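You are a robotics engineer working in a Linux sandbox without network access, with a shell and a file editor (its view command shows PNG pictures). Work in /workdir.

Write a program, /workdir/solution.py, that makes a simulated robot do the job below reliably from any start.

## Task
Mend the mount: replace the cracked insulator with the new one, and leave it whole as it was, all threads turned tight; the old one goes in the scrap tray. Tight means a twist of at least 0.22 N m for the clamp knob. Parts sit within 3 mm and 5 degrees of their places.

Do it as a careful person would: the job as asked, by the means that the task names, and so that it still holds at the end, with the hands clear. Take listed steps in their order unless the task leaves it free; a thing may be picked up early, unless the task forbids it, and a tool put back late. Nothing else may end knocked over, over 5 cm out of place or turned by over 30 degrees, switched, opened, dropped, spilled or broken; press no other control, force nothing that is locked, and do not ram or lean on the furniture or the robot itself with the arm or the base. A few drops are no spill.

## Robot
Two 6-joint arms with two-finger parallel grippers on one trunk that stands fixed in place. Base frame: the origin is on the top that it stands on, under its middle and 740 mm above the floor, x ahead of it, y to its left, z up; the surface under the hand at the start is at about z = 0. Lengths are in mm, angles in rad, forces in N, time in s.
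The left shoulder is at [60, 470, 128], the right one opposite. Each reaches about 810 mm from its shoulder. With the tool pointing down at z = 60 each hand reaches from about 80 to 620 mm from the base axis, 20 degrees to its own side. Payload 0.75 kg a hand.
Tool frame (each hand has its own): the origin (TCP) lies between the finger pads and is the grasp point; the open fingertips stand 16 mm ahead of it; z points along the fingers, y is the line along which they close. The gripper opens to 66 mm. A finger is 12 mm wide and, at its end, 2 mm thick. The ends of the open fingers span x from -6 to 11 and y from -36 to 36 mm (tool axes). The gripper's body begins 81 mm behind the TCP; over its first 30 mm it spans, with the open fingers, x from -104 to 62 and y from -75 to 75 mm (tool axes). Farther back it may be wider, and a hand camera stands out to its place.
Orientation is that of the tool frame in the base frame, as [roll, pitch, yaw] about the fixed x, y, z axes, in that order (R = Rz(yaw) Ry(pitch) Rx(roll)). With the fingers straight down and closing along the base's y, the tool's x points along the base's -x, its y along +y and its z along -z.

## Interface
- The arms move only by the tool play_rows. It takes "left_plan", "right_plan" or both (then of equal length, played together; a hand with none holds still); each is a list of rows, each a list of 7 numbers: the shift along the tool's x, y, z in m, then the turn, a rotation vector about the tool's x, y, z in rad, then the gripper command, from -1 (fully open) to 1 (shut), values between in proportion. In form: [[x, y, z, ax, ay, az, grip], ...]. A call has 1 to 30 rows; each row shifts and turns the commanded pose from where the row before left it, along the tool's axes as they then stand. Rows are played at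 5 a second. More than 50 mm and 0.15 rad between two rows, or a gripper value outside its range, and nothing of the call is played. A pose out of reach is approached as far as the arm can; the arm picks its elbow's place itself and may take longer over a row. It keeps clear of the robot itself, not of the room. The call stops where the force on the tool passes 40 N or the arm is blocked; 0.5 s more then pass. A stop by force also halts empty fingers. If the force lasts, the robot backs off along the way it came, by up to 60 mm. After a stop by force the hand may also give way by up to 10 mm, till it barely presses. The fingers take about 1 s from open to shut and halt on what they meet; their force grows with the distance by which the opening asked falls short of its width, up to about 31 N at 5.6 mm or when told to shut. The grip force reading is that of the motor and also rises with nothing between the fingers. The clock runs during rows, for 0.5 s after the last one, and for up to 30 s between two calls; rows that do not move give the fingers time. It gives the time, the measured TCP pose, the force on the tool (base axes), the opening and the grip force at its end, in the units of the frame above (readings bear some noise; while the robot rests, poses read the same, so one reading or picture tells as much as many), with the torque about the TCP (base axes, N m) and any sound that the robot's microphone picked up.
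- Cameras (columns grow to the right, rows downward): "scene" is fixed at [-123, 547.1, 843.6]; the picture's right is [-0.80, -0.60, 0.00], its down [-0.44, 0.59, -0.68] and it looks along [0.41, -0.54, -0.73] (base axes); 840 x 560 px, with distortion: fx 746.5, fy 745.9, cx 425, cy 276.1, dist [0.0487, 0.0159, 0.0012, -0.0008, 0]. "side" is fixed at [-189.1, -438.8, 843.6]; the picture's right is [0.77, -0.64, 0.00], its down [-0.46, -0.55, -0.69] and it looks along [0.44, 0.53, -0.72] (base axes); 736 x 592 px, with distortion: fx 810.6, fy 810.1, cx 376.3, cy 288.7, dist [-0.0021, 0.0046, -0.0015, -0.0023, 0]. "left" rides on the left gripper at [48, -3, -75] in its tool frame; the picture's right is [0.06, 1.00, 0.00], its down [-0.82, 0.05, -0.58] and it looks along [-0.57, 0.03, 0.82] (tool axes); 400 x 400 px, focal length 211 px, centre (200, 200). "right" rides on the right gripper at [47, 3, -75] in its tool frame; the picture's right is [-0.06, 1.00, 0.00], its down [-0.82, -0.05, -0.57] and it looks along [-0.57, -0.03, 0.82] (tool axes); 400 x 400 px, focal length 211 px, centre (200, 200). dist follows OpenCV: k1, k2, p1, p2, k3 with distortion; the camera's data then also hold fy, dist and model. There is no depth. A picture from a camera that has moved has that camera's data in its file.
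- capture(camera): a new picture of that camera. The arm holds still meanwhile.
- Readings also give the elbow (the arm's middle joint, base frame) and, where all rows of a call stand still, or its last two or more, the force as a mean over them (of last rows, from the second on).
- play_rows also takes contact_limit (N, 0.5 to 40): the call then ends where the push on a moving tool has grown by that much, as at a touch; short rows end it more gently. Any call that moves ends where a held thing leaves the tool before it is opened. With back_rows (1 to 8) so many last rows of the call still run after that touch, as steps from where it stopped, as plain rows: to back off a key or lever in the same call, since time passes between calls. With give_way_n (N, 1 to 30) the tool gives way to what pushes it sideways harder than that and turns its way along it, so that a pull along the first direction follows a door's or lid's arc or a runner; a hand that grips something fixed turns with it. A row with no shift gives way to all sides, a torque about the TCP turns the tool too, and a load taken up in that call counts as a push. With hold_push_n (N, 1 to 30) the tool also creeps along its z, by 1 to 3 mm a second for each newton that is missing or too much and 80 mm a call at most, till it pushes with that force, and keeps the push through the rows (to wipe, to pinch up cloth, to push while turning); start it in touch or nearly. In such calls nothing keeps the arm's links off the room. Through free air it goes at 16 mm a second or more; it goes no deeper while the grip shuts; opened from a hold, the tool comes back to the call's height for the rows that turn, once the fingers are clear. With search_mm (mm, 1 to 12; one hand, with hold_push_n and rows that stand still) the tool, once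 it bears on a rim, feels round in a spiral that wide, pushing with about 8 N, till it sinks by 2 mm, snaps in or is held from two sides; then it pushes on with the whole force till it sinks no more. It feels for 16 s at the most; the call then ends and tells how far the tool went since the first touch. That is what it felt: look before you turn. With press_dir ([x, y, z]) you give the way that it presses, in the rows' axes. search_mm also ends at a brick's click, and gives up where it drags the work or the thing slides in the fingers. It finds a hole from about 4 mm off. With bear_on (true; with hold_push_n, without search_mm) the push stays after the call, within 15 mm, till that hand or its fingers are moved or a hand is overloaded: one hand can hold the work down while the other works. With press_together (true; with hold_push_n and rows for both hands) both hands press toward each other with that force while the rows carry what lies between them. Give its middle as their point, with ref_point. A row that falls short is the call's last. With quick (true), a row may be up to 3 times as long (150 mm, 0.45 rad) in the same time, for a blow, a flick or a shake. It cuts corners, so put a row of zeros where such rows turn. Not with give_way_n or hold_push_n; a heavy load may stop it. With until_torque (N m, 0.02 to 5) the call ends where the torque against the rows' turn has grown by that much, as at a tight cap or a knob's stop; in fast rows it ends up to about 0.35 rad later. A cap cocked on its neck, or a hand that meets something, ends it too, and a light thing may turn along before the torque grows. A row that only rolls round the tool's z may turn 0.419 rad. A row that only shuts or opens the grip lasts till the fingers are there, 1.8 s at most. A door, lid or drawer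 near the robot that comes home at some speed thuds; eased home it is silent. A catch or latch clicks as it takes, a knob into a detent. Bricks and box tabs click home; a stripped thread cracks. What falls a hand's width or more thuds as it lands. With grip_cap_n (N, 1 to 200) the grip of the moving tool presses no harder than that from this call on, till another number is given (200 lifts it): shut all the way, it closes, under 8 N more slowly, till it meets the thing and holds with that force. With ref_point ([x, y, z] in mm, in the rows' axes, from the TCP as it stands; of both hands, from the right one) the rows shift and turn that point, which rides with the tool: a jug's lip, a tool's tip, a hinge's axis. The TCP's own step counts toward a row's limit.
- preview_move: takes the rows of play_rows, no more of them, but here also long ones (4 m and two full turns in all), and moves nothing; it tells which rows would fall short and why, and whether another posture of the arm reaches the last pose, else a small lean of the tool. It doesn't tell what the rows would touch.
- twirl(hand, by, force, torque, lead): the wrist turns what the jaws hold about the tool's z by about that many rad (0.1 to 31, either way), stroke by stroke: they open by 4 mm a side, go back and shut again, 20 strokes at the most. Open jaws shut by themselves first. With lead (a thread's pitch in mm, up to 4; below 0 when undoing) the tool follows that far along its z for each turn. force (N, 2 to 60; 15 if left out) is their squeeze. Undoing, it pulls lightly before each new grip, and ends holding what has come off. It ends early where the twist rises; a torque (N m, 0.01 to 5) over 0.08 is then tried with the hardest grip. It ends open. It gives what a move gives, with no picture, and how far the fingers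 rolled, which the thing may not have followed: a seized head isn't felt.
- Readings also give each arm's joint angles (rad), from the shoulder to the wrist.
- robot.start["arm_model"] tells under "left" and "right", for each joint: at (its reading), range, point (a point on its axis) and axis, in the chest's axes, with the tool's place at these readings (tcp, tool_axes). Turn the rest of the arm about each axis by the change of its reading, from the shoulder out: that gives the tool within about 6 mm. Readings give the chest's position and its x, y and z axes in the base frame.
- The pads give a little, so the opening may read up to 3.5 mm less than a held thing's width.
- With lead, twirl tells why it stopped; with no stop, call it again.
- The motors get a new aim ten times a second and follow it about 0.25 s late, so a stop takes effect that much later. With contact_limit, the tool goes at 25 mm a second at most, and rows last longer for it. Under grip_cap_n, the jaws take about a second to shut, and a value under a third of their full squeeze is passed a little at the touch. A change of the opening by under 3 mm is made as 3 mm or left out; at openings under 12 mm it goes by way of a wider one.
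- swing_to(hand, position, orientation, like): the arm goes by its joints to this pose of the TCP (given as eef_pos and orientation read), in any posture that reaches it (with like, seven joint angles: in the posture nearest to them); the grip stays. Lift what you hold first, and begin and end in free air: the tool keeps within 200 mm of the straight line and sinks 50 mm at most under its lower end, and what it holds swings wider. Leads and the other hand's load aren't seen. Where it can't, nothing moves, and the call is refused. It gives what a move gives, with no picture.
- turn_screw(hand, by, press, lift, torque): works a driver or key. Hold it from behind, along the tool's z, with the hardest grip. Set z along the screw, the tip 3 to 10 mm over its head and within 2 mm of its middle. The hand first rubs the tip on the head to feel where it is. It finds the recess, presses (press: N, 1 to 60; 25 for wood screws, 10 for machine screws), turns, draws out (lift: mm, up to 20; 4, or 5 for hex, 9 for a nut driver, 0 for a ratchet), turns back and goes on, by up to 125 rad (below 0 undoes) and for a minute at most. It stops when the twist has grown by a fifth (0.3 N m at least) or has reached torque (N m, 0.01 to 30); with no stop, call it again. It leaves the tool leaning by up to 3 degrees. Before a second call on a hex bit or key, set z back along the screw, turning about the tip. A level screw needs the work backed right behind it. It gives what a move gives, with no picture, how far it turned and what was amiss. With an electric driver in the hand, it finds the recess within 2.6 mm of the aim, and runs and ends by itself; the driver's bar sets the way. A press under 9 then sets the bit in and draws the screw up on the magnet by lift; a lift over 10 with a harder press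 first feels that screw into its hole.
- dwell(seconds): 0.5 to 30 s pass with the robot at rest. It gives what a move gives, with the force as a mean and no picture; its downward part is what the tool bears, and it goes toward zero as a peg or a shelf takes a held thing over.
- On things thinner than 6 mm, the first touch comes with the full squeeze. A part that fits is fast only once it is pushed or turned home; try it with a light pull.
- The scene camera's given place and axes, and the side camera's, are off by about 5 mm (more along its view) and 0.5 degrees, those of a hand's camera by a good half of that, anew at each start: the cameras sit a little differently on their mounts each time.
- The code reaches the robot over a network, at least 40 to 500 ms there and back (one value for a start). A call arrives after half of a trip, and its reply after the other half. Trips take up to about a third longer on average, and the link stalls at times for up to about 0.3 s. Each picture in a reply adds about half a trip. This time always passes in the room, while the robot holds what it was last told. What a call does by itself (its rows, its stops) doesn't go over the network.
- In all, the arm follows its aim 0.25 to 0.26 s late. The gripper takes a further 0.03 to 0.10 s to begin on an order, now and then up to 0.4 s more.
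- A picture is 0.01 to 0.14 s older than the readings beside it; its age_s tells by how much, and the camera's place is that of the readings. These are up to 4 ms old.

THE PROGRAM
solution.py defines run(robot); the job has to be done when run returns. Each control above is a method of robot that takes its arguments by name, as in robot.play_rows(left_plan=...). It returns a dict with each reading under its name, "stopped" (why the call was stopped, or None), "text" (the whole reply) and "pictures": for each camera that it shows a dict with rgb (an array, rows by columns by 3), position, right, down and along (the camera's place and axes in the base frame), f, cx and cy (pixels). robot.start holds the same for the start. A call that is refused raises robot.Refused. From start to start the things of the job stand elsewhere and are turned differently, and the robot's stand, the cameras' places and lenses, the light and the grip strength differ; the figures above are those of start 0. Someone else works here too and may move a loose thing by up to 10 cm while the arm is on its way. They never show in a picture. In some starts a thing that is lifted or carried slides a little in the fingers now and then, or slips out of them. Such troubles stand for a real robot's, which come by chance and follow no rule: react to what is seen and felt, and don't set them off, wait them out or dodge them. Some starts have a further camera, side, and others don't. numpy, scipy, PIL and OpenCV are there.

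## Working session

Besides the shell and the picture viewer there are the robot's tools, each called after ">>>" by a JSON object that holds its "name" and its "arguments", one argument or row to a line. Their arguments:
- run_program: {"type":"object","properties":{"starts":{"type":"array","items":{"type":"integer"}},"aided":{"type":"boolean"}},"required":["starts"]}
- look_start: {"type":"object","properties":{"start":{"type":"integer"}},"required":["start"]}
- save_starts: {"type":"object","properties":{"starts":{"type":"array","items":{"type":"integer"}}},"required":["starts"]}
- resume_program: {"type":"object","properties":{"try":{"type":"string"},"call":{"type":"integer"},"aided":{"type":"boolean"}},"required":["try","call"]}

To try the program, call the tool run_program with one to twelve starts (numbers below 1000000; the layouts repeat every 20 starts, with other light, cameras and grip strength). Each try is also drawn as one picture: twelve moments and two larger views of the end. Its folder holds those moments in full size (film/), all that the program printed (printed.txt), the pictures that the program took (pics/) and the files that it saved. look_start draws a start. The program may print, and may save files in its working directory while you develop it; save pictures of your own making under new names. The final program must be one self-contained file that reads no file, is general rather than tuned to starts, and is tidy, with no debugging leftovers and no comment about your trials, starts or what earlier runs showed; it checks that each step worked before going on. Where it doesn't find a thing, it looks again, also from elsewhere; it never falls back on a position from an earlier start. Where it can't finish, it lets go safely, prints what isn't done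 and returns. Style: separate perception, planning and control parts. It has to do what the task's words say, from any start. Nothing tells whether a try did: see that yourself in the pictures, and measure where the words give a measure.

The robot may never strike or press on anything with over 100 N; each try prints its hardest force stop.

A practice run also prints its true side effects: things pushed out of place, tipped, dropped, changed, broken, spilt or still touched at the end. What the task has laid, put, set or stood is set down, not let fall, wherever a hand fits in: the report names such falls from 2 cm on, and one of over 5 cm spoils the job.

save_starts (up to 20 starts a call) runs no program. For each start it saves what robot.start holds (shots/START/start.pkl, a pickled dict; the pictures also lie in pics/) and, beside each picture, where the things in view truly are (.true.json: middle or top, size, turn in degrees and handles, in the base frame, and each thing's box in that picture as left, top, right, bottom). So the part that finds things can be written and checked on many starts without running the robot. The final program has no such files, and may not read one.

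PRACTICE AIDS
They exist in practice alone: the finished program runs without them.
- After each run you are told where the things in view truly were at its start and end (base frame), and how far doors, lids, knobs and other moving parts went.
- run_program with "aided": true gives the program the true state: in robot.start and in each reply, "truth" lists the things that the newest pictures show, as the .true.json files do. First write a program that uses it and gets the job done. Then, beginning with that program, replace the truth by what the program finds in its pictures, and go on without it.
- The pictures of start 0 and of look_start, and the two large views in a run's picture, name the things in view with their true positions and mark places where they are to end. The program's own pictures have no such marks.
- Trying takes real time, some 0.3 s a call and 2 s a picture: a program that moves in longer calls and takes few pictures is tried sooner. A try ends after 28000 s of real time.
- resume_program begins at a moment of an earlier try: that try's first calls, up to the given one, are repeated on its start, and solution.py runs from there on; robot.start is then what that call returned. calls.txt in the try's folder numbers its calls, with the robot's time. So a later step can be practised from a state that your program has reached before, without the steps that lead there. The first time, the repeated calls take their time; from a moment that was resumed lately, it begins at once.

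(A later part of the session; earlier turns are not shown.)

```bash
cd /workdir && cat src/3_observer.py src/4_planning.py
```

```text
SURE = 0.55           # score from which a thing counts as seen
BENCH_MIDDLE, BENCH_RADIUS = np.array([180.0, 0.0]), 450.0


def loose_spread(thing, level=6.0):
    """How far a thing that stands on the bench may be from where it seems to be."""
    return spread([level, level, 0.7], [0.008, 0.008, 0.001 if thing.shape.round else 0.012 * level])


def all_yaws(thing):
    return [0.0] if thing.shape.round else np.arange(-np.pi / 2, np.pi / 2, np.pi / 24)


class Observer:
    """What is known of the bench, kept up to date from pictures. The mount's plate anchors all poses."""

    def __init__(self, robot):
        self.robot = robot
        self.plate = None
        self.things = []
        self.relief = np.zeros((0, 3))   # points on tall things of unknown shape

    def without(self, *things):
        return [thing for thing in self.things if thing not in things and not thing.lost]

    def fixed_views(self):
        """New pictures of the fixed cameras, shifted to agree with the mount where they show it."""
        views = [View(self.robot.capture(camera=name)["pictures"][name])
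                 for name in ("scene", "side") if name in self.robot.start["pictures"]]
        for view in views if self.plate else []:
            fit = fit_pose(view, self.plate, spread([9, 9, 0.5], [0.002, 0.002, 0.01]),
                           riders=self.without(self.plate), reaches=WIDE)
            if fit.support > 0.4:
                view.pose = self.plate.pose @ inverse(fit.pose) @ view.pose
        return views

    def look(self, arm):
        """A picture of the hand's camera. It corrects where the hand is, and where its load is."""
        view = View(self.robot.capture(camera=arm.side)["pictures"][arm.side])
        eye = arm.hand_eye
        arm.joints = arm.chain.solve(view.pose @ inverse(eye.reported_camera))
        if not eye.knows_fingers and arm.load is None and arm.width > 60:
            eye.learn_fingers(view, arm.width)
        view.hide_fingers(eye.camera_on_hand(), arm.width)
        view.pose = eye.camera(arm.joints)
        view.shows_mount = self.plate is not None and self._take_bearings(arm, view)
        view.shows_load = arm.load is not None and self._measure_load(arm, view)
        return view

    def _take_bearings(self, arm, view):
        eye, plate = arm.hand_eye, self.plate
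        held = [arm.load.at(arm.pose @ arm.grasp)] if arm.load else []
        riders = self.without(plate, arm.load)
        leeway = eye.leeway(arm.joints, plate.pose)
        doubt = np.sqrt(np.trace(leeway[:3, :3])) * view.focal[0] / np.linalg.norm(plate.middle() - view.eye)
        starts = [None]
        if doubt > 6 and not eye.knows_mount:
            starts += search(view, plate, held, plate.pose[:2, 3], 60, np.radians(np.arange(-9, 10, 3)))
        fits = [fit_pose(view, plate, leeway, held, riders, WIDE if doubt > 2 else NEAR, start) for start in starts]
        fit = max(fits, key=lambda fit: fit.count * fit.support)
        if fit.support < 0.6 or fit.count < (25 if eye.knows_mount else 55):
            return False
        eye.learn(arm.joints, plate.pose, fit)
        view.pose = eye.camera(arm.joints)
        return True

    def _measure_load(self, arm, view):
        held, others = arm.load.at(arm.pose @ arm.grasp), self.without(arm.load)
        axes = np.kron(np.eye(2), arm.grasp[:3, :3].T)
        for slide, pitch, reaches in ((1.0, 0.015, CLOSE), (4.0, 0.06, WIDE)):
            twist = 0.001 if held.shape.round else 0.02
            leeway = axes @ spread([slide, 0.7, slide], [0.012, pitch, twist]) @ axes.T
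            fit = fit_pose(view, held, leeway, others, reaches=reaches)
            if fit.support > (0.8 if reaches is CLOSE else SURE):
                arm.grasp, arm.load.pose = inverse(arm.pose) @ fit.pose, fit.pose
                return True
        return False

    def support_under(self, thing):
        """The height of the bench, or of the tray's floor or the plate where the thing is over one of them."""
        for other in self.without(thing):
            floor = {id(TRAY): TRAY_FLOOR, id(PLATE): PLATE_TOP}.get(id(other.shape))
            if floor and (abs(carry(inverse(other.pose), thing.middle())[:2]) < np.divide(other.shape.size[:2], 2)).all():
                return floor
        return 0.0

    def confirm(self, view, thing, level=6.0):
        """Whether the picture shows a thing standing about where it is believed to. If so, its pose is corrected."""
        others = self.without(thing)
        standing = thing.at(upright(*thing.pose[:2, 3], self.support_under(thing), yaw_of(thing.pose)))
        fit = fit_pose(view, standing, loose_spread(thing, level), others, reaches=WIDE if level > 3 else NEAR)
        if judge(view, thing, fit, others) < SURE:
            return False
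        thing.pose = fit.pose
        return True

    def on_studs(self, view, part):
        """Whether the picture shows a part on its studs, and a knob at any height. If so, its pose is noted."""
        others = self.without(part)
        rise = (STUD_TOP - KNOB_SEAT) / 2 if part.shape is KNOB else 0.0
        leeway = spread([0.8, 0.8, 1 + rise], [0.008] * 3)
        fit = fit_pose(view, part.at(raised(part.seat, rise)), leeway, others)
        if judge(view, part, fit, others) < SURE or apart(fit.pose, part.seat) > 3:
            return False
        part.pose = at_height(part.seat, np.clip(fit.pose[2, 3], part.seat[2, 3], part.seat[2, 3] + 2 * rise))
        part.mounted, part.lost = True, False
        return True

    def spot(self, views, thing, centre=BENCH_MIDDLE, radius=BENCH_RADIUS):
        """Whether one of the pictures shows a thing anywhere within the radius. If so, its pose is noted."""
        others, standing = self.without(thing), thing.at(np.eye(4))
        sightings = [recognise(view, standing, others, centre, radius, all_yaws(thing), loose_spread(thing))
                     for view in views]
        best = max(sightings, key=lambda sighting: sighting.score)
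        if best.score < SURE:
            return False
        thing.pose, thing.lost = best.pose, False
        if thing not in self.things:
            self.things.append(thing)
        return True

    def spot_mount(self, views, parts):
        """Look for the mount, which has these parts at these seats, and note it and them."""
        plate, best = Thing("mount", PLATE), Sighting(None, 0.0)
        leeway = spread([6, 6, 0.3], [0.001, 0.001, 0.08])
        for view in views:
            for pose in search(view, plate, [], BENCH_MIDDLE, 300, all_yaws(plate)):
                riders = [part.at(pose @ seat) for part, seat in parts.items()]
                fit = fit_pose(view, plate.at(pose), leeway, riders=riders)
                riders = [part.at(fit.pose @ seat) for part, seat in parts.items()]
                best = max(best, Sighting(fit.pose, judge(view, plate, fit, riders)), key=lambda s: s.score)
            if best.score > 0.7:
                break
        if best.score < 0.45:
            return False
        plate.pose = upright(*best.pose[:2, 3], 0, yaw_of(best.pose))
        for part, seat in parts.items():
            part.pose = part.seat = plate.pose @ seat
            part.mounted = True
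        self.plate, self.things = plate, [plate, *parts]
        return True

    def add_relief(self, first, second):
        points = triangulate(first, second)
        on_mount = (abs(carry(inverse(self.plate.pose), points)) < (65, 125, 135)).all(1)
        self.relief = np.vstack([self.relief, points[(points[:, 2] > 65) & (points[:, 2] < 300) & ~on_mount]])

    def redness(self, view, thing):
        """The share of an insulator's visible side that is red."""
        return colour_match(view, Thing(thing.name, SOUND_INSULATOR, thing.pose), self.without(thing))

    def looks_bare(self, view, thing, pose):
        """Whether the bench is bare where the thing is to stand, as far as the picture shows it."""
        grid = np.mgrid[-0.5:0.51:0.1, -0.5:0.51:0.1, 0:1].reshape(3, -1).T
        points = carry(pose, grid * np.add(thing.shape.size, 16))
        pixels = view.project(points)
        seen = view.shows(pixels) & (first_hit(self.things, view.eye, points - view.eye)[2] < 0)
        tints = nearest(view.tint, pixels)
        strange = (np.linalg.norm(tints[:, :2], axis=1) > 0.12) | (tints[:, 2] < -0.17)
        return (strange & seen).sum() <= 3 + 0.1 * seen.sum()


# =============================================================================
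# Planning
# =============================================================================

OPEN = 66.0
LOOKOUT_HEIGHT = 250.0


def sheet(x_span, y_span, z, step=9.0):
    """Points that cover a rectangle."""
    xs, ys = (np.linspace(low, high, 2 + int((high - low) / step)) for low, high in (x_span, y_span))
    return np.array([(x, y, z) for x in xs for y in ys])


def hand_points(width=OPEN):
    """Points of the hand's underside in the tool frame: fingers from the tips up, camera and body."""
    half = width / 2
    finger = np.vstack([sheet((-6, 11), (half, half + 3), 16), sheet((-10, 13), (half, half + 10), 0),
                        sheet((-14, 15), (half, half + 17), -16), sheet((-24, 24), (half, half + 30), -44)])
    return np.vstack([finger, finger * (1, -1, 1), sheet((30, 78), (-26, 26), -58, 18),
                      sheet((-104, 62), (-75, 75), -77, 24)])


def foot_points(shape):
    across, along, _ = shape.size
    points = sheet((-across / 2, across / 2), (-along / 2, along / 2), 0)
    return points[np.linalg.norm(points, axis=1) <= across / 2 + 2] if shape.round else points


def usual_grasp(shape):
    """The pose of a thing in the tool frame when it is held from above by its middle."""
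    return inverse(hand_down(0, 0, shape.grip_z, np.pi / 2))


class Terrain:
    """How high things stand on the bench, cell by cell, and the same widened by some margins."""

    CELL, CORNER, CELLS = 4.0, np.array([-200.0, -660.0]), (240, 330)
    MARGINS = (0, 4, 8, 16, 28)
    STEEPEST = 1.8   # a tall thing of unknown shape is taken to spread at this slope below its points

    def __init__(self, things, relief, shoulders):
        cells = self.CORNER + self.CELL * np.moveaxis(np.indices(self.CELLS), 0, -1)
        height = np.zeros(self.CELLS)
        for thing in things:
            near = np.linalg.norm(cells - thing.middle()[:2], axis=-1) < max(thing.shape.size)
            sky = thing.middle() + (0, 0, 1e5)
            depth = first_hit([thing], sky, np.c_[cells[near], np.zeros(near.sum())] - sky)[0]
            height[near] = np.maximum(height[near], (1 - np.minimum(depth, 1)) * sky[2])
        for x, y, z in np.unique(np.round(relief / 15), axis=0) * 15:
            height = np.maximum(height, z - self.STEEPEST * np.hypot(cells[..., 0] - x, cells[..., 1] - y))
        robot_parts = [((0, 0), 50, 110), ((-10, 0), 30, 1000)] + [(place[:2], 115, 130) for place in shoulders]
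        for centre, radius, top in robot_parts:
            height = np.maximum(height, top * (np.linalg.norm(cells - centre, axis=-1) < radius))
        self.heights = {}
        for margin in self.MARGINS:
            disc = cv2.getStructuringElement(cv2.MORPH_ELLIPSE, (1 + 2 * int(margin / self.CELL),) * 2)
            self.heights[margin] = cv2.dilate(height, disc)

    def overlap(self, points, margin):
        """How far a set of points (the last but one axis) would have to rise to be clear with this margin."""
        cells = np.clip(np.round((points[..., :2] - self.CORNER) / self.CELL).astype(int), 0, np.subtract(self.CELLS, 1))
        return (self.heights[margin][cells[..., 0], cells[..., 1]] - np.maximum(points[..., 2], 0)).max(-1)

    def room(self, points):
        """The widest margin with which a set of points is clear; below 0 if it is not clear at all."""
        return np.max([np.where(self.overlap(points, margin) < 1, margin, -20) for margin in self.MARGINS], axis=0)


def can_take(chain, pose):
    """Whether the arm can put its hand at this pose."""
    place = pose[:3, 3]
    return chain.slack(place, pose[:3, 2]) > 0 and abs(chain.spin(place, hand_yaw(pose))) < chain.MOST_SPIN


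def can_work_at(chain, place):
    """Whether the arm can pick at this level place, and lift what it picked."""
    return min(chain.slack(np.r_[place[:2], z]) for z in (20, 140)) > 0


def plan_turn(terrain, chain, shape, pose, grasp, facing):
    """Of the poses at which a thing looks the same, the one that leaves the hand the most room.

    Among equals, it is the one at which the hand's yaw is nearest to facing. Gives the hand's pose.
    """
    turns = np.arange(0, 2 * np.pi, np.pi / 12 if shape.round else np.pi)
    hands = [hand for hand in (pose @ turn(0, 0, angle) @ inverse(grasp) for angle in turns) if can_take(chain, hand)]
    points = hand_points()
    return max(hands, default=None,
               key=lambda hand: min(terrain.room(carry(hand, points)), 16) - 2 * abs(wrapped(hand_yaw(hand) - facing)))


def plan_spot(terrain, chains, shape, near, shunned):
    """A free place for a thing that all these arms can work at, as the pose of the hand that sets it down.

    Shunned tells for level places what it costs to take them.
    """
    places = np.mgrid[50:430:12.0, -380:381:12.0, shape.grip_z:shape.grip_z + 1].reshape(3, -1).T
    for chain in chains:
        places = places[(chain.slack(places) > 0) & (chain.slack(places * (1, 1, 0) + (0, 0, 125)) > 0)]
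    cost = np.linalg.norm(places[:, :2] - near, axis=1) + shunned(places)
    points = np.vstack([hand_points(), carry(usual_grasp(shape), foot_points(shape))])
    best = (np.inf, None)
    for yaw in np.arange(-np.pi, np.pi, np.pi / 6):
        room = terrain.room(carry(hand_down(0, 0, 0, yaw), points) + places[:, None])
        spin = np.max([abs(chain.spin(places, yaw)) for chain in chains], axis=0)
        total = np.where((room >= 4) & (spin < Chain.MOST_SPIN - 0.2), cost + 12 * (28 - room) + 10 * spin, np.inf)
        if len(total) and total.min() < best[0]:
            best = (total.min(), hand_down(*places[total.argmin()], yaw))
    return best[1]


def plan_crossing(terrain, chain, start, goal, points):
    """The least height to which the hand has to rise at both ends to swing these points clear of everything."""
    for height in np.arange(min(start[2, 3], goal[2, 3]), 330, 10):
        ends = [at_height(pose, max(pose[2, 3], height)) for pose in (start, goal)]
        if height > min(start[2, 3], goal[2, 3]) and min(chain.slack(end[:3, 3], end[:3, 2]) for end in ends) < -8:
            return None
        path = [chain.forward(joints)[0] for joints in np.linspace(*(chain.solve(end) for end in ends), 40)]
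        if terrain.overlap(np.vstack([carry(raised(pose, -14), points) for pose in path]), 8) <= 0:
            return height
    return None


def plan_stroke(terrain, chain, place):
    """The least and the greatest yaw between which the hand can roll freely at a knob."""
    yaws = chain.bearing(place) + np.arange(-2.7, 2.71, 0.15)
    points = np.array([carry(hand_down(*place, yaw), hand_points(54)) for yaw in yaws])
    runs, count = ndimage.label(terrain.overlap(points, 16) <= 0)
    if not count:
        return None
    free = yaws[runs == 1 + np.bincount(runs)[1:].argmax()]
    return free[0], free[-1]


def plan_lookouts(terrain, chain, place, height=LOOKOUT_HEIGHT):
    """Poses from which the hand's camera sees a level place, each from another side."""
    points, poses = hand_points(), []
    for yaw in chain.bearing(place) + np.radians([0, 50, -50, 100, -100, 150, -150]):
        for distance in np.array([0.7, 0.45, 0.95]) * height:
            pose = hand_down(*(place[:2] - distance * np.array([np.cos(yaw), np.sin(yaw)])), height, yaw)
            if can_take(chain, pose) and terrain.room(carry(raised(pose, -20), points)) >= 16:
                poses.append(pose)
                break
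    return poses
```

```bash
cd /workdir && cat src/5_control.py; cat dev/tail.py
```

```text
# =============================================================================
# Control
# =============================================================================

class Setback(Exception):
    """A step went wrong and may be tried again."""


class Failure(Exception):
    """The job cannot go on."""


class Lag:
    """How far each soft joint rests from its command: a sag, and a friction against the way it last went.

    A small Kalman filter for each joint learns the sag, and by what factor the friction is off.
    """

    FRICTION = np.array([2.5, 4, 8, 2.5, 4, 3]) * 1e-3
    FRICTION_PER_MM = np.array([0, 3.4, 0, 0, 0, 0]) * 1e-5   # it grows as the arm reaches out
    NOISE = 0.0025

    def __init__(self, chain):
        self.chain = chain
        self.state = np.tile((0.0, 1.0), (6, 1))
        self.covariance = np.tile(spread(0.01, 0.3), (6, 1, 1))

    def _terms(self, joints, way):
        reach = np.linalg.norm(self.chain.forward(joints)[0][:2, 3] - self.chain.shoulder[:2])
        return np.c_[np.ones(6), way * (self.FRICTION + reach * self.FRICTION_PER_MM)]

    def command_for(self, joints, way=0):
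        """The commanded pose at which the joints stop at these angles, each coming the way of its sign."""
        return self.chain.forward(joints + (self._terms(joints, way) * self.state).sum(1))[0]

    def moved(self, distance):
        self.covariance += spread(min(0.015, 0.001 + 5e-5 * distance), 0.01)

    def learn(self, joints, lag, change):
        """Take in the lag after a move through free air that changed the joints by so much."""
        slid = abs(change) > 0.003
        beyond_sag = lag - self.state[:, 0]
        terms = self._terms(joints, np.sign(np.where(slid, change, beyond_sag)))
        telling = slid | (abs(beyond_sag) > abs(terms[:, 1] * self.state[:, 1]))
        link = np.einsum("jab,jb->ja", self.covariance, terms)
        gain = link * (telling / ((link * terms).sum(1) + self.NOISE ** 2))[:, None]
        self.state += gain * (lag - (terms * self.state).sum(1))[:, None]
        self.state[:, 1] = np.clip(self.state[:, 1], 0.3, 2.5)
        self.covariance -= gain[:, :, None] * link[:, None, :]


class Arm:
    """One arm. Its commands make up for the lag of its joints."""

    RUN_UP = np.array([14, 48, 33, 18, 33, 20]) * 1e-3   # enough to get each joint sliding

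    def __init__(self, robot, side):
        self.robot, self.side = robot, side
        start = robot.start
        self.chain = Chain(start["arm_model"][side], np.array(start["chest position"]))
        self.lag = Lag(self.chain)
        measured = self._read(start)
        self.hand_eye = HandEye(self.chain, inverse(measured) @ View(start["pictures"][side]).pose)
        # At rest, the shoulder hangs a little below a command that has the fingers straight down.
        droop = self.chain.forward(self.joints)[1][3:, 1] @ np.cross(measured[:3, 2], (0, 0, -1))
        self.command = self.chain.forward(self.joints + (0, droop, 0, 0, 0, 0))[0]
        self.home = hand_down(self.chain.shoulder[0] + 215, self.chain.shoulder[1], 305, 0)
        self.opening = OPEN
        self.load, self.grasp = None, None

    @property
    def pose(self):
        return self.hand_eye.tool(self.joints)

    def _read(self, reply):
        self.reply = reply
        self.width = reply[self.side + "_width"]
        self.force, self.torque = (np.array(reply[self.side + name]) for name in ("_wrist_force", "_torque"))
        axes = Rotation.from_euler("xyz", reply[self.side + "_orientation"]).as_matrix()
        pose = frame(axes, reply[self.side + "_eef_pos"])
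        self.joints = self.chain.solve(pose)
        return pose

    def _play(self, poses, **limits):
        """Send the command through these poses, a row each. Gives why it was stopped, if it was."""
        joints_before, stopped = self.joints, None
        for first in range(0, len(poses), 30):
            rows = []
            for pose in poses[first:first + 30]:
                step = to_twist(inverse(self.command) @ pose) / (1000, 1000, 1000, 1, 1, 1)
                rows.append([*step.tolist(), float(1 - 2 * self.opening / OPEN)])
                self.command = pose
            reply = self.robot.play_rows(**{self.side + "_plan": rows}, **limits)
            measured, stopped = self._read(reply), reply["stopped"]
            if "commanded pose is now the measured" in reply["text"]:
                self.command = measured
            elif "out of reach" in reply["text"]:
                self.command, stopped = self.lag.command_for(self.joints), stopped or "out of reach"
            if stopped:
                break
        distance = abs(self.joints - joints_before) @ (400, 400, 300, 150, 150, 30)
        self.hand_eye.moved(distance)
        self.lag.moved(distance)
        if self.load:
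            self.load.pose = self.pose @ self.grasp
        return stopped

    def _follow(self, path, free=True, way=None, **limits):
        """Take the joints through these angles. Free is false where the hand may meet something."""
        before = self.joints
        ways = np.clip(np.diff([before, *path], axis=0) * len(path) / 0.002, -1, 1)
        poses = [self.lag.command_for(joints, own if way is None else way) for joints, own in zip(path, ways)]
        stopped = self._play(self._bridged(poses) + poses[-1:] * (1 if free else 2), **limits)
        if free and not stopped:
            change = ways[-1] * abs(self.joints - before) if way is None else way
            self.lag.learn(self.joints, self.chain.solve(self.command) - self.joints, change)
        return stopped

    def _bridged(self, poses):
        """The poses, with more between any two that are too far apart for one row."""
        result = []
        for start, end in zip([self.command, *poses], poses):
            way = to_twist(inverse(start) @ end)
            count = 1 + int(max(np.linalg.norm(way[:3]) / 45, np.linalg.norm(way[3:]) / 0.145))
            result += [between(start, end, (row + 1) / count) for row in range(count)]
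        return result

    def aim(self, goal, step=20.0, free=True, **limits):
        """One straight move."""
        start = self.pose
        way = to_twist(inverse(start) @ goal)
        count = 1 + int(max(np.linalg.norm(way[:3]) / step, np.linalg.norm(way[3:]) / 0.12))
        path = [self.hand_eye.joints_for(between(start, goal, (row + 1) / count)) for row in range(count)]
        return self._follow(path, free, **limits)

    def swing(self, goal):
        """One move through free air, with all joints turning evenly."""
        end = self.hand_eye.joints_for(goal)
        coarse = [self.chain.forward(joints)[0] for joints in np.linspace(self.joints, end, 21)]
        steps = np.array([to_twist(inverse(a) @ b) for a, b in zip(coarse, coarse[1:])])
        count = 1 + int(20 * max(np.linalg.norm(steps[:, :3], axis=1).max() / 25,
                                 np.linalg.norm(steps[:, 3:], axis=1).max() / 0.13))
        return self._follow(np.linspace(self.joints, end, count + 1)[1:])

    def _settle(self, goal):
        """Back off upward and come in again, for joints that stick make no small steps."""
        joints = self.hand_eye.joints_for(goal)
        way = np.sign(self.hand_eye.joints_for(raised(goal, -10)) - joints)
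        sideways = self.chain.forward(joints)[1][:3]
        way[[0, 3, 5]] = 1, -np.sign(sideways[:, 0] @ sideways[:, 3]), 1
        shares = (0.6, 1, 1, 0.8, 0.6, 0.4, 0.2, 0)
        return self._follow([joints - share * way * self.RUN_UP for share in shares], way=way)

    def is_at(self, goal, level, height):
        pose = self.pose
        angle = np.linalg.norm(rotation_vector(goal[:3, :3] @ pose[:3, :3].T))
        return apart(pose, goal) < level and abs(pose[2, 3] - goal[2, 3]) < height and angle < 0.015 * level

    def reach(self, goal, level=0.6, height=1.5, step=20.0):
        """Go straight to a pose in free air, and correct till the hand is within these distances of it."""
        for attempt in range(6):
            if self.is_at(goal, level, height):
                break
            finely = level < 2 and (attempt > 0 or self.is_at(goal, 4, 4))
            stopped = self._settle(goal) if finely else self.aim(goal, step)
            if stopped:
                raise Setback(f"the {self.side} hand was stopped: {stopped}")

    def relax(self):
        """Stop pushing or pulling."""
        self._play(self._bridged([self.lag.command_for(self.joints)] * 2))

    def set_opening(self, opening):
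        self.opening = opening
        self._play([self.command] * 4)

    def roll(self, angle, step=0.4, lead=0.0, rest=0, **limits):
        """Turn the hand about its fingers' line, anticlockwise as seen from above; it rises by lead a turn."""
        count = 1 + int(abs(angle) / step)
        angles = [*np.linspace(0, angle, count + 1)[1:], *[angle] * rest]
        return self._play([self.command @ shift(0, 0, -lead * a / (2 * np.pi)) @ turn(0, 0, -a) for a in angles],
                          **limits)

    def holds(self, shape):
        return abs(self.width - shape.size[0]) < 4.5
# ---- development logging (not part of the final program)
import pickle as _pk, time as _tm, traceback as _tb
_f = lambda v, p=1: ' '.join(f'{x:.{p}f}' for x in v)
_LOG, _S = [], dict(n=0, depth=0, truth=None, shop=None, t=0)


_TR, _print = open('trace.txt', 'w'), print


def _say(*a):
    _print(f"[{_S['n']:3d}]" + '  ' * _S['depth'], *a, file=_TR, flush=True)


def print(*a):
    _say('PRINT', *a)
    _print(f"[{_S['n']}]", *[str(x)[:100] for x in a])


class _Proxy:
    def __init__(s, robot):
        s._r, s.start, s.Refused = robot, robot.start, robot.Refused

    def __getattr__(s, name):
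        def call(**kw):
            r = getattr(s._r, name)(**kw)
            _S['n'] += 1
            if 'time' in r: _S['t'] = r['time']
            _LOG.append(dict(kind=name, n=_S['n'], kw=kw, r=r))
            if r.get('truth'):
                _S['truth'] = r['truth']
            if name != 'capture' and (r.get('stopped') or 'sound' in r or 'short' in r['text']):
                _say('!!', r.get('stopped'), '|', r.get('sound'), '|', [l for l in r['text'].split('\n') if not l.startswith(('left', 'right', 'chest', 'time', 'stopped'))])
            if 'left the tool' in (r.get('stopped') or '') and _S['truth0']:
                s._r.dwell(seconds=2)
                for cam in ('scene', 'left' if 'left_plan' in kw else 'right'):
                    for t in s._r.capture(camera=cam)['truth']:
                        arm = [a for a in _S['shop'].arms if a.load]
                        if 'centre' in t and arm and t['name'].split()[-1] in arm[0].load.name: _say('SLIP', cam, 'from', _name(arm[0].load.pose), 'now', _f(r[arm[0].side + '_eef_pos']), t['name'], t['centre'], 'tilt', t['tilt'], t['foot_top_z'], t['yaw'])
            return r
        return call


def _name(x):
    if isinstance(x, Thing): return x.name
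    if isinstance(x, Arm): return x.side
    if isinstance(x, np.ndarray) and x.shape == (4, 4): return '(' + _f(x[:3, 3]) + f' yaw {np.degrees(hand_yaw(x)):.0f} lean {np.degrees(min(lean_of(x), np.pi - lean_of(x))):.1f})'
    if isinstance(x, np.ndarray) and x.ndim == 1: return '[' + _f(x) + ']'
    if isinstance(x, (float, np.floating)): return f'{x:.2f}'
    if isinstance(x, (list, dict)): return f'<{len(x)}>'
    if isinstance(x, View): return 'view'
    return str(x)


def _wrap(cls, name, after=None, before=True):
    old = getattr(cls, name)

    def new(self, *a, **k):
        if before:
            _say(name, *[_name(x) for x in a], *[f'{q}={_name(x)}' for q, x in k.items()])
        _S['depth'] += before
        n0 = _S['n']
        try:
            r = old(self, *a, **k)
        except (Setback, Failure) as e:
            if not getattr(e, 'told', 0):
                e.told = 1; _say('RAISED', type(e).__name__, e)
            raise
        finally:
            _S['depth'] -= before
        if after:
            _S['calls'] = _S['n'] - n0
            after(self, r, *a, **k)
        return r
    setattr(cls, name, new)


def _true(name, pose):
    key = {'new insulator': 'insulator', 'feed bar': 'copper feed bar', 'holder': 'electrode holder'}.get(name, name)
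    c = [t for t in _S['truth'] or [] if t['name'] == key and 'centre' in t]
    if not c or 'off' not in _S: return ''
    t = min(c, key=lambda t: np.linalg.norm(np.array(t['centre'][:2]) - pose[:2, 3]))
    return f" TRUE {_f(carry(_S['off'], t['centre'])[:2])} foot {t['foot_top_z'][0]} tilt {t['tilt']}"


def _err(arm, goal):
    p = arm.pose
    return f"e {_f(p[:3, 3] - goal[:3, 3])} | {_f(np.degrees(rotation_vector(p[:3, :3] @ goal[:3, :3].T)))} F {_f(arm.reply[arm.side + '_wrist_force'], 0)} w {arm.width}"


_fits = []
_fit0 = fit_pose


def fit_pose(view, thing, *a, **k):
    r = _fit0(view, thing, *a, **k)
    _fits.append((thing.name, r))
    del _fits[:-12]
    return r


def _fitstr(name):
    c = [r for n, r in _fits if n == name]
    if name == 'mount': c.sort(key=lambda r: r.count * r.support)
    return f'{name} {c[-1].support:.2f}/{c[-1].count} d {_f(c[-1].twist[:3])} | {_f(np.degrees(c[-1].twist[3:]))}' if c else ''


def _looked(obs, view, arm):
    _LOG[-1].update(view_pose=view.pose.copy(), X=arm.hand_eye.camera_on_hand(), width=arm.width, side=arm.side,
                    things=[(t.name, t.pose.copy()) for t in obs.things], load=arm.load and arm.load.name)
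    if obs.plate and 'off' not in _S:
        c = [t for t in _S['truth0'] or [] if t['name'] == 'copper feed bar']
        if c: _S['off'] = obs.plate.pose @ shift(-c[0]['centre'][0], -c[0]['centre'][1], 0)
    s = f"look {arm.side} {_name(arm.pose)} {'' if view.shows_mount else 'NO'} {_fitstr('mount')}"
    if arm.load:
        s += f"\n{' ' * (8 + 2 * _S['depth'])}{'' if view.shows_load else 'NO'} {_fitstr(arm.load.name)} grasp {_f(arm.grasp[:3, 3])} at {_name(arm.load.pose)}" + _true(arm.load.name, arm.load.pose)
    _say(s)
    _fits.clear()


_wrap(Observer, 'look', _looked, False)
_wrap(Observer, 'confirm', lambda o, r, view, t, *a: _say('confirm', r, _fitstr(t.name), _name(t.pose), _true(t.name, t.pose)), False)
_wrap(Observer, 'spot', lambda o, r, views, t, *a, **k: _say('spot', t.name, r, _name(t.pose), _true(t.name, t.pose)), False)
_wrap(Observer, 'on_studs', lambda o, r, view, t: _say('on_studs', r, _fitstr(t.name), _name(t.pose), _true(t.name, t.pose)), False)
_wrap(Observer, 'spot_mount', lambda o, r, *a: _say('mount', r and _name(o.plate.pose)), False)
_wrap(Observer, 'looks_bare', lambda o, r, *a: r or _say('NOT BARE'), False)
_wrap(Observer, 'add_relief', lambda o, r, *a: (_say('relief', len(o.relief)), _LOG[-1].update(relief=o.relief)), False)
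_wrap(HandEye, 'learn_fingers', lambda e, r, *a: _say('fingers', e.knows_fingers, _f(e.errors[18:21]), _f(np.degrees(e.errors[21:]), 2)), False)
_wrap(Arm, 'reach', lambda arm, r, goal, *a, **k: _S['calls'] and (len(a) == 0 or a[0] < 1 or _S['calls'] > 3) and _say('reach', _name(goal), f"n={_S['calls']}", _err(arm, goal)), False)
_wrap(Arm, 'aim', lambda arm, r, goal, *a, **k: k.get('free', True) or _say('press', _name(goal), _err(arm, goal)), False)
_wrap(Arm, 'roll', lambda arm, r, angle, *a, **k: arm.opening or _say(f'roll {angle:.2f}', _name(arm.pose), 'F', _f(arm.reply[arm.side + '_wrist_force'], 0), 'T', arm.reply[arm.side + '_torque'], 'w', arm.width), False)
_l0 = Lag.learn


def _learn(self, joints, lag, change):
    pred = (self._terms(joints, np.sign(change)) * self.state).sum(1)
    _l0(self, joints, lag, change)
    _LOG[-1]['lag'] = dict(joints=joints, lag=lag, change=change, pred=pred, state=self.state.copy())


Lag.learn = _learn
for _n, _v in list(vars(Workshop).items()):
    if callable(_v) and _n not in ('__init__', 'terrain', 'arms_for', 'check_load', 'facing', 'hand_for', 'stroke_range', 'shut_on', 'follows_pull', 'let_go', 'lift', 'persist', 'bearer', 'turn_down', 'line_up', 'fetch'):
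        _wrap(Workshop, _n)
_wrap(Workshop, '__init__', lambda o, r, *a: _S.update(shop=o), False)
_run = run


def run(robot):
    _S['truth0'] = robot.start.get('truth')
    t0 = _tm.process_time()
    try:
        _run(_Proxy(robot))
    except Exception:
        _say(_tb.format_exc()); print(_tb.format_exc().strip().split('\n')[-1])
    finally:
        print('calls', _S['n'], 'cpu', round(_tm.process_time() - t0))
        _pk.dump(dict(log=_LOG, start=robot.start), open('log.pkl', 'wb'))
```

```bash
cd /workdir && cat src/6_job.py
```

```text
# =============================================================================
# The job
# =============================================================================

THREAD_PITCH = 1.5
SEATING_TWIST = 0.15   # N m; a rise by this much tells that a knob has met the holder
TIGHT_TWIST = 0.40     # N m as read: the 0.22 that are asked, the wrist's own friction and a margin
THREAD_PULL = 13.5     # N as read: more than the arm's friction, less than makes the fingers slide
ATTEMPTS = 5


class Workshop:
    """The two arms at the bench, and the skills that the job is made of."""

    def __init__(self, robot):
        self.arms = [Arm(robot, "left"), Arm(robot, "right")]
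        self.observer = Observer(robot)
        self.look = self.observer.look
        self.busy = None

    def persist(self, step, *things):
        """Do a step. After a setback, get clear and do what is left of it."""
        setback = None
        for _ in range(ATTEMPTS):
            try:
                if setback:
                    self.get_clear()
                return step(*things)
            except Setback as error:
                setback = error
                print(f"Setback: {setback}.")
        raise Failure(setback)

    # ---- getting about

    def get_clear(self):
        arm = self.busy
        if arm is None:
            return
        arm.relax()
        if arm.load and not arm.holds(arm.load.shape):
            arm.load.lost, arm.load = True, None
        if arm.load is None:
            arm.set_opening(OPEN)
        arm.reach(at_height(arm.pose, max(arm.pose[2, 3], 150)), 5, 8, step=10)

    def terrain(self, *without):
        return Terrain(self.observer.without(*without), self.observer.relief, [arm.chain.shoulder for arm in self.arms])

    def arms_for(self, place):
        """The arms that can work at a level place, the nearer one first."""
        able = [arm for arm in self.arms if can_work_at(arm.chain, place)]
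        return sorted(able, key=lambda arm: np.linalg.norm(arm.chain.shoulder[:2] - place[:2]) - 30 * (arm is self.busy))

    def travel(self, arm, goal, level=2.0, height=3.0):
        """Take the hand up, across and down to a pose, with the other arm out of the way."""
        if self.busy not in (arm, None):
            self.withdraw()
        self.busy = arm
        points = hand_points(arm.width)
        if arm.load:
            points = np.vstack([points, carry(arm.grasp, foot_points(arm.load.shape))])
        crossing = plan_crossing(self.terrain(arm.load), arm.chain, arm.pose, goal, points)
        if crossing is None:
            raise Setback(f"the {arm.side} hand has no free way")
        if arm.pose[2, 3] < crossing - 3:
            arm.reach(at_height(arm.pose, crossing), 4, 5, step=12)
        stopped = arm.swing(at_height(goal, max(goal[2, 3], crossing)))
        if stopped:
            raise Setback(f"the {arm.side} hand was stopped: {stopped}")
        arm.reach(goal, level, height)
        self.check_load(arm)

    def withdraw(self):
        if self.busy:
            self.travel(self.busy, self.busy.home, 15, 15)
            self.busy = None

    # ---- finding things

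    def survey(self, parts):
        """Find the mount, let each arm take its bearings from it, and map what stands tall on the bench."""
        for arm in self.arms:
            self.look(arm)
            arm.swing(arm.home)
        if not self.observer.spot_mount(self.observer.fixed_views(), parts):
            raise Failure("the mount was not found")
        views = []
        for arm in self.arms[::-1]:
            for lookout in plan_lookouts(self.terrain(), arm.chain, self.observer.plate.middle())[:4]:
                self.travel(arm, lookout, 10, 10)
                views.append(self.look(arm))
                if arm.hand_eye.knows_mount and arm.hand_eye.knows_fingers:
                    break
            if not arm.hand_eye.knows_mount:
                raise Failure(f"the {arm.side} hand's camera does not find the mount")
            for y in (90, 160):
                self.travel(arm, hand_down(170, y * np.sign(arm.chain.shoulder[1]), LOOKOUT_HEIGHT, 0), 10, 10)
                views.append(self.look(arm))
            self.observer.add_relief(*views[-2:])
        return views

    def find(self, thing):
        """Look for a thing round its last known place, then all over the bench."""
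        if thing in self.observer.things:
            place = thing.middle()
            for arm in self.arms_for(place)[:1]:
                for lookout in plan_lookouts(self.terrain(), arm.chain, place, 200)[:3]:
                    self.travel(arm, lookout, 10, 10)
                    view = self.look(arm)
                    if self.observer.spot([view], thing, place[:2], 160):
                        return
                    if thing.seat is not None and self.observer.on_studs(view, thing):
                        return
        self.withdraw()
        if self.observer.spot(self.observer.fixed_views(), thing):
            return
        raise Failure(f"the {thing.name} was not found")

    # ---- picking and putting

    def check_load(self, arm):
        if arm.load and not arm.holds(arm.load.shape):
            raise Setback(f"the {arm.load.name} slipped out of the fingers")

    def facing(self, arm, place):
        """The hand's yaw at which its camera has the most of the mount before it."""
        way = self.observer.plate.middle()[:2] - place[:2]
        return np.arctan2(way[1], way[0]) if np.linalg.norm(way) > 20 else arm.chain.bearing(place)

    def shut_on(self, arm, thing):
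        arm.set_opening(0)
        if not arm.holds(thing.shape):
            raise Setback(f"the fingers missed the {thing.name}")
        grasp = inverse(arm.pose) @ thing.pose
        grasp[1, 3] = 0
        arm.load, arm.grasp = thing, grasp

    def pick(self, arm, thing):
        """Take a thing from the bench, or off the studs, and lift it clear."""
        shape, observer = thing.shape, self.observer
        top = STUD_TOP if thing.mounted else thing.pose[2, 3] + shape.size[2]

        def grip_pose():
            facing = self.facing(arm, thing.middle()) if hover is None else hand_yaw(hover)
            pose = plan_turn(self.terrain(thing), arm.chain, shape, thing.pose, usual_grasp(shape), facing)
            if pose is None:
                raise Setback(f"the {thing.name} is out of the {arm.side} arm's reach")
            return pose

        hover = None
        hover = at_height(grip_pose(), top + 45)
        self.travel(arm, hover)
        view = self.look(arm)
        if not (thing.mounted or observer.confirm(view, thing)):
            thing.lost = True
            raise Setback(f"the {thing.name} is not where it was")
        grip = grip_pose()
        arm.reach(at_height(grip, top + 30), 2, 4)
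        arm.reach(raised(grip, 3), 2.5, 3, step=10)
        view = self.look(arm)
        if not (thing.mounted or observer.confirm(view, thing, 2.0)):
            thing.lost = True
            raise Setback(f"the {thing.name} is not between the fingers")
        arm.reach(grip_pose(), 1.0, 1.2)
        self.shut_on(arm, thing)
        self.lift(arm, STUD_TOP + 15 if thing.mounted else thing.pose[2, 3] + 25)

    def lift(self, arm, foot_height):
        thing = arm.load
        arm.reach(raised(arm.pose, foot_height - thing.pose[2, 3]), 4, 5, step=7)
        thing.mounted = False
        self.check_load(arm)
        self.look(arm)

    def let_go(self, arm):
        thing = arm.load
        arm.relax()
        arm.load = None
        arm.set_opening(min(OPEN, thing.shape.size[0] + 14))
        arm.opening = OPEN
        arm.reach(at_height(arm.pose, thing.pose[2, 3] + thing.shape.size[2] + 45), 4, 6, step=10)

    def set_down(self, arm, pose):
        """Lower the load onto its place from right above it, and let go."""
        thing = arm.load
        arm.reach(raised(pose, 10) @ inverse(arm.grasp), 2, 2, step=10)
        self.check_load(arm)
        arm.aim(raised(pose, -2.5) @ inverse(arm.grasp), step=4, free=False)
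        if thing.pose[2, 3] > pose[2, 3] + 6:
            raise Setback(f"something is under the {thing.name}")
        self.let_go(arm)
        thing.pose = at_height(thing.pose, max(thing.pose[2, 3], pose[2, 3] - 1))
        if not self.observer.confirm(self.look(arm), thing, 4.0):
            thing.lost = True
            raise Setback(f"the {thing.name} does not stand where it was put")

    def park(self, arm, for_both=False):
        """Set the load down on a free spot of the bench, if asked on one that both arms reach."""
        thing, refused = arm.load, []

        def shunned(places):
            shared = np.min([other.chain.slack(places) for other in self.arms], axis=0) > -30
            near_refused = sum(np.linalg.norm(places - place, axis=1) < 90 for place in refused)
            return 150 * shared * (not for_both) + 1000 * near_refused

        for _ in range(ATTEMPTS):
            chains = [other.chain for other in self.arms if for_both or other is arm]
            hand = plan_spot(self.terrain(thing), chains, thing.shape, thing.middle()[:2], shunned)
            if hand is None:
                break
            pose = hand @ usual_grasp(thing.shape)
            self.travel(arm, self.hand_for(arm, raised(pose, 70), hand_yaw(hand)))
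            if self.observer.looks_bare(self.look(arm), thing, pose):
                return self.set_down(arm, self.hand_for(arm, pose, hand_yaw(hand)) @ arm.grasp)
            refused.append(hand[:3, 3])
        raise Failure(f"there is no free spot for the {thing.name}")

    def hand_for(self, arm, pose, yaw):
        """The hand's pose that has the load at this pose, or turned so that it looks the same, nearest to a yaw."""
        angle = wrapped(yaw - hand_yaw(pose @ inverse(arm.grasp)))
        return pose @ turn(0, 0, angle if arm.load.shape.round else np.pi * np.round(angle / np.pi)) @ inverse(arm.grasp)

    def fetch(self, thing, place):
        """Pick a thing with an arm that can take it to a place; if there is none, pass it over on the bench."""
        if thing.lost:
            self.find(thing)
        takers, bringers = self.arms_for(thing.middle()), self.arms_for(place)
        arm = self.bearer(thing)
        if not (bringers and (takers or arm)):
            raise Failure(f"the {thing.name} or its place is out of reach")
        if arm is None:
            arm = [*(able for able in bringers if able in takers), *takers][0]
            self.pick(arm, thing)
        if arm not in bringers:
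            self.park(arm, for_both=True)
            arm = bringers[0]
            self.pick(arm, thing)
        return arm

    def bearer(self, thing):
        return next((arm for arm in self.arms if arm.load is thing), None)

    # ---- on the studs

    def line_up(self, arm, seat, yaw, gap):
        """Hold the load over its seat, with its foot this far above the studs."""
        above = at_height(seat, STUD_TOP + gap)
        for _ in range(4):
            arm.reach(self.hand_for(arm, above, yaw), 0.6, 1.5, step=8)
            self.check_load(arm)
            view = self.look(arm)
            if view.shows_load and arm.is_at(self.hand_for(arm, above, yaw), 0.8, 2):
                break

    def put_on(self, thing):
        """Thread a part onto the studs and lower it to its seat."""
        if thing.lost:
            self.find(thing)
        if thing.mounted:
            return
        seat = thing.seat
        arm = self.fetch(thing, seat[:3, 3])
        hand = plan_turn(self.terrain(thing), arm.chain, thing.shape, seat, arm.grasp, self.facing(arm, seat[:3, 3]))
        yaw = hand_yaw(hand)
        self.travel(arm, self.hand_for(arm, at_height(seat, STUD_TOP + 30), yaw))
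        self.look(arm)
        for _ in range(ATTEMPTS):
            self.line_up(arm, seat, yaw, 5)
            arm.aim(self.hand_for(arm, at_height(seat, STUD_TOP - 6), yaw), step=3, free=False)
            self.check_load(arm)
            self.look(arm)
            if thing.pose[2, 3] < STUD_TOP - 3 and lean_of(thing.pose) < 0.05:
                break
        else:
            raise Setback(f"the {thing.name} does not go onto the studs")
        arm.aim(self.hand_for(arm, raised(seat, -2), yaw), step=5, free=False)
        if thing.pose[2, 3] > seat[2, 3] + 3:
            raise Setback(f"the {thing.name} does not go down to its seat")
        self.let_go(arm)
        thing.pose, thing.mounted = seat, True

    def follows_pull(self, arm):
        """Pull lightly at the knob in the fingers. It stays if its thread holds."""
        start = arm.pose
        for pull in (4, 7, 10, 13):
            arm.aim(raised(start, pull), step=8, free=False)
            if arm.force[2] < -THREAD_PULL:
                arm.relax()
                return False
            if arm.pose[2, 3] > start[2, 3] + 6:
                break
        return True

    def stroke_range(self, arm, knob, seat):
        yaws = plan_stroke(self.terrain(knob), arm.chain, seat[:3, 3] + (0, 0, KNOB.grip_z + 5))
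        if yaws is None or yaws[1] - yaws[0] < 1:
            raise Failure(f"there is no room to turn the {knob.name}")
        return yaws

    def unscrew(self, arm, knob):
        """Turn a knob till it comes off its stud, and lift it."""
        first, last = self.stroke_range(arm, knob, knob.pose)
        self.travel(arm, hand_down(*knob.pose[:2, 3], knob.pose[2, 3] + 60, first))
        self.look(arm)
        for _ in range(int(60 / (last - first))):
            arm.reach(hand_down(*knob.pose[:2, 3], knob.pose[2, 3] + KNOB.grip_z, first), 1.0, 2, step=10)
            self.shut_on(arm, knob)
            arm.load, pose = None, knob.pose
            arm.roll(last - first, lead=THREAD_PITCH)
            knob.pose = at_height(pose, min(STUD_TOP, pose[2, 3] + THREAD_PITCH * (last - first) / (2 * np.pi)))
            arm.grasp = inverse(arm.pose) @ upright(*arm.pose[:2, 3], knob.pose[2, 3])
            if knob.pose[2, 3] > STUD_TOP - 2.5 and self.follows_pull(arm):
                arm.load = knob
                knob.pose = arm.pose @ arm.grasp
                return self.lift(arm, STUD_TOP + 20)
            arm.set_opening(52)
            arm.roll(first - last)
        raise Failure(f"the {knob.name} does not come off")

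    def start_thread(self, knob):
        """Set a knob on its stud and turn it till its thread holds."""
        seat = knob.seat
        arm = self.fetch(knob, seat[:3, 3])
        last, first = self.stroke_range(arm, knob, seat)
        self.travel(arm, self.hand_for(arm, at_height(seat, STUD_TOP + 30), first))
        self.look(arm)
        for _ in range(ATTEMPTS):
            self.line_up(arm, seat, first, 3)
            arm.aim(self.hand_for(arm, at_height(seat, STUD_TOP - 2.5), first), step=3, free=False)
            self.check_load(arm)
            if self.look(arm).shows_load and apart(knob.pose, seat) < 1.3:
                arm.roll(last - first, 0.25, THREAD_PITCH)
                self.check_load(arm)
                if not self.follows_pull(arm):
                    arm.load, knob.pose, knob.mounted = None, at_height(seat, STUD_TOP - 2), True
                    arm.set_opening(52)
                    return arm.roll(first - last)
                arm.reach(raised(arm.pose, 5), 3, 3)
                arm.roll(first - last)
        self.lift(arm, STUD_TOP + 20)
        self.park(arm)
        raise Setback(f"the {knob.name} does not take its thread")

    def turn_down(self, arm, angle):
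        """One clockwise stroke with the knob in the fingers. Gives how far it went, and whether the knob is tight."""
        start = arm.joints[5]
        if arm.roll(-angle, 0.15, THREAD_PITCH, until_torque=SEATING_TWIST):
            while abs(arm.joints[5] - start) < angle and arm.torque[2] < TIGHT_TWIST:
                arm.roll(-0.06, rest=2)
        return abs(arm.joints[5] - start), arm.torque[2] >= TIGHT_TWIST

    def screw_on(self, knob):
        """Put a knob on its stud and turn it tight."""
        if knob.lost:
            self.find(knob)
        if not knob.mounted:
            self.start_thread(knob)
        seat = knob.seat
        arm = self.arms_for(seat[:3, 3])[0] if self.busy is None else self.busy
        last, first = self.stroke_range(arm, knob, seat)
        if apart(arm.pose, seat) > 8 or arm.pose[2, 3] > STUD_TOP + 40:
            self.travel(arm, hand_down(*seat[:2, 3], STUD_TOP + 55, first))
        for _ in range(int(60 / (first - last))):
            arm.reach(hand_down(*seat[:2, 3], knob.pose[2, 3] + KNOB.grip_z, first), 1.0, 2, step=10)
            self.shut_on(arm, knob)
            arm.load = None
            turned, tight = self.turn_down(arm, first - last)
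            knob.pose = at_height(seat, max(KNOB_SEAT, knob.pose[2, 3] - THREAD_PITCH * turned / (2 * np.pi)))
            if tight:
                print(f"The {knob.name} is tight: the wrist reads {arm.torque[2]:.2f} N m.")
                knob.pose = seat
                arm.set_opening(OPEN)
                return arm.reach(raised(arm.pose, 45), 4, 6, step=10)
            arm.set_opening(52)
            arm.roll(turned)
        raise Failure(f"the {knob.name} does not get tight")

    def take_off(self, thing):
        if thing.lost:
            self.find(thing)
        if thing.mounted:
            arm = self.arms_for(thing.middle())[0]
            (self.unscrew if thing.shape is KNOB else self.pick)(arm, thing)
        if self.bearer(thing):
            self.park(self.bearer(thing))

    def scrap(self, thing, tray):
        if tray.lost:
            self.find(tray)
        arm = self.fetch(thing, tray.middle())
        pose = upright(*tray.pose[:2, 3], TRAY_FLOOR)
        hand = plan_turn(self.terrain(thing), arm.chain, thing.shape, pose, arm.grasp, arm.chain.bearing(tray.middle()))
        self.travel(arm, raised(hand, 90))
        if not self.observer.confirm(self.look(arm), tray):
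            tray.lost = True
            raise Setback("the tray is not where it was")
        self.set_down(arm, self.hand_for(arm, upright(*tray.pose[:2, 3], TRAY_FLOOR), hand_yaw(hand)) @ arm.grasp)


def run(robot):
    shop = Workshop(robot)
    observer = shop.observer
    knobs = [Thing("clamp knob", KNOB) for _ in STUD_PLACES]
    insulators = [Thing("insulator", SOUND_INSULATOR) for _ in STUD_PLACES]
    bar, holder = Thing("feed bar", BAR), Thing("holder", HOLDER)
    seats = {bar: shift(0, 0, BAR_SEAT), holder: shift(0, 0, HOLDER_SEAT)}
    for knob, old, y in zip(knobs, insulators, STUD_PLACES):
        seats.update({knob: shift(0, y, KNOB_SEAT), old: shift(0, y, PLATE_TOP)})
    views = shop.survey(seats)
    spare, tray = Thing("new insulator", SOUND_INSULATOR), Thing("scrap tray", TRAY)
    for thing in (spare, tray):
        if not observer.spot(views, thing):
            shop.find(thing)
    reds = [np.mean([observer.redness(view, old) for view in views]) for old in insulators]
    print(np.round(reds, 2))
    cracked = insulators[np.argmin(reds)]
    cracked.name, cracked.shape, spare.seat = "cracked insulator", CRACKED_INSULATOR, cracked.seat
    for part in (*knobs, holder, bar):
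        shop.persist(shop.take_off, part)
    shop.persist(shop.scrap, cracked, tray)
    for part in (spare, bar, holder):
        shop.persist(shop.put_on, part)
    for knob in knobs:
        shop.persist(shop.screw_on, knob)
    shop.withdraw()
```

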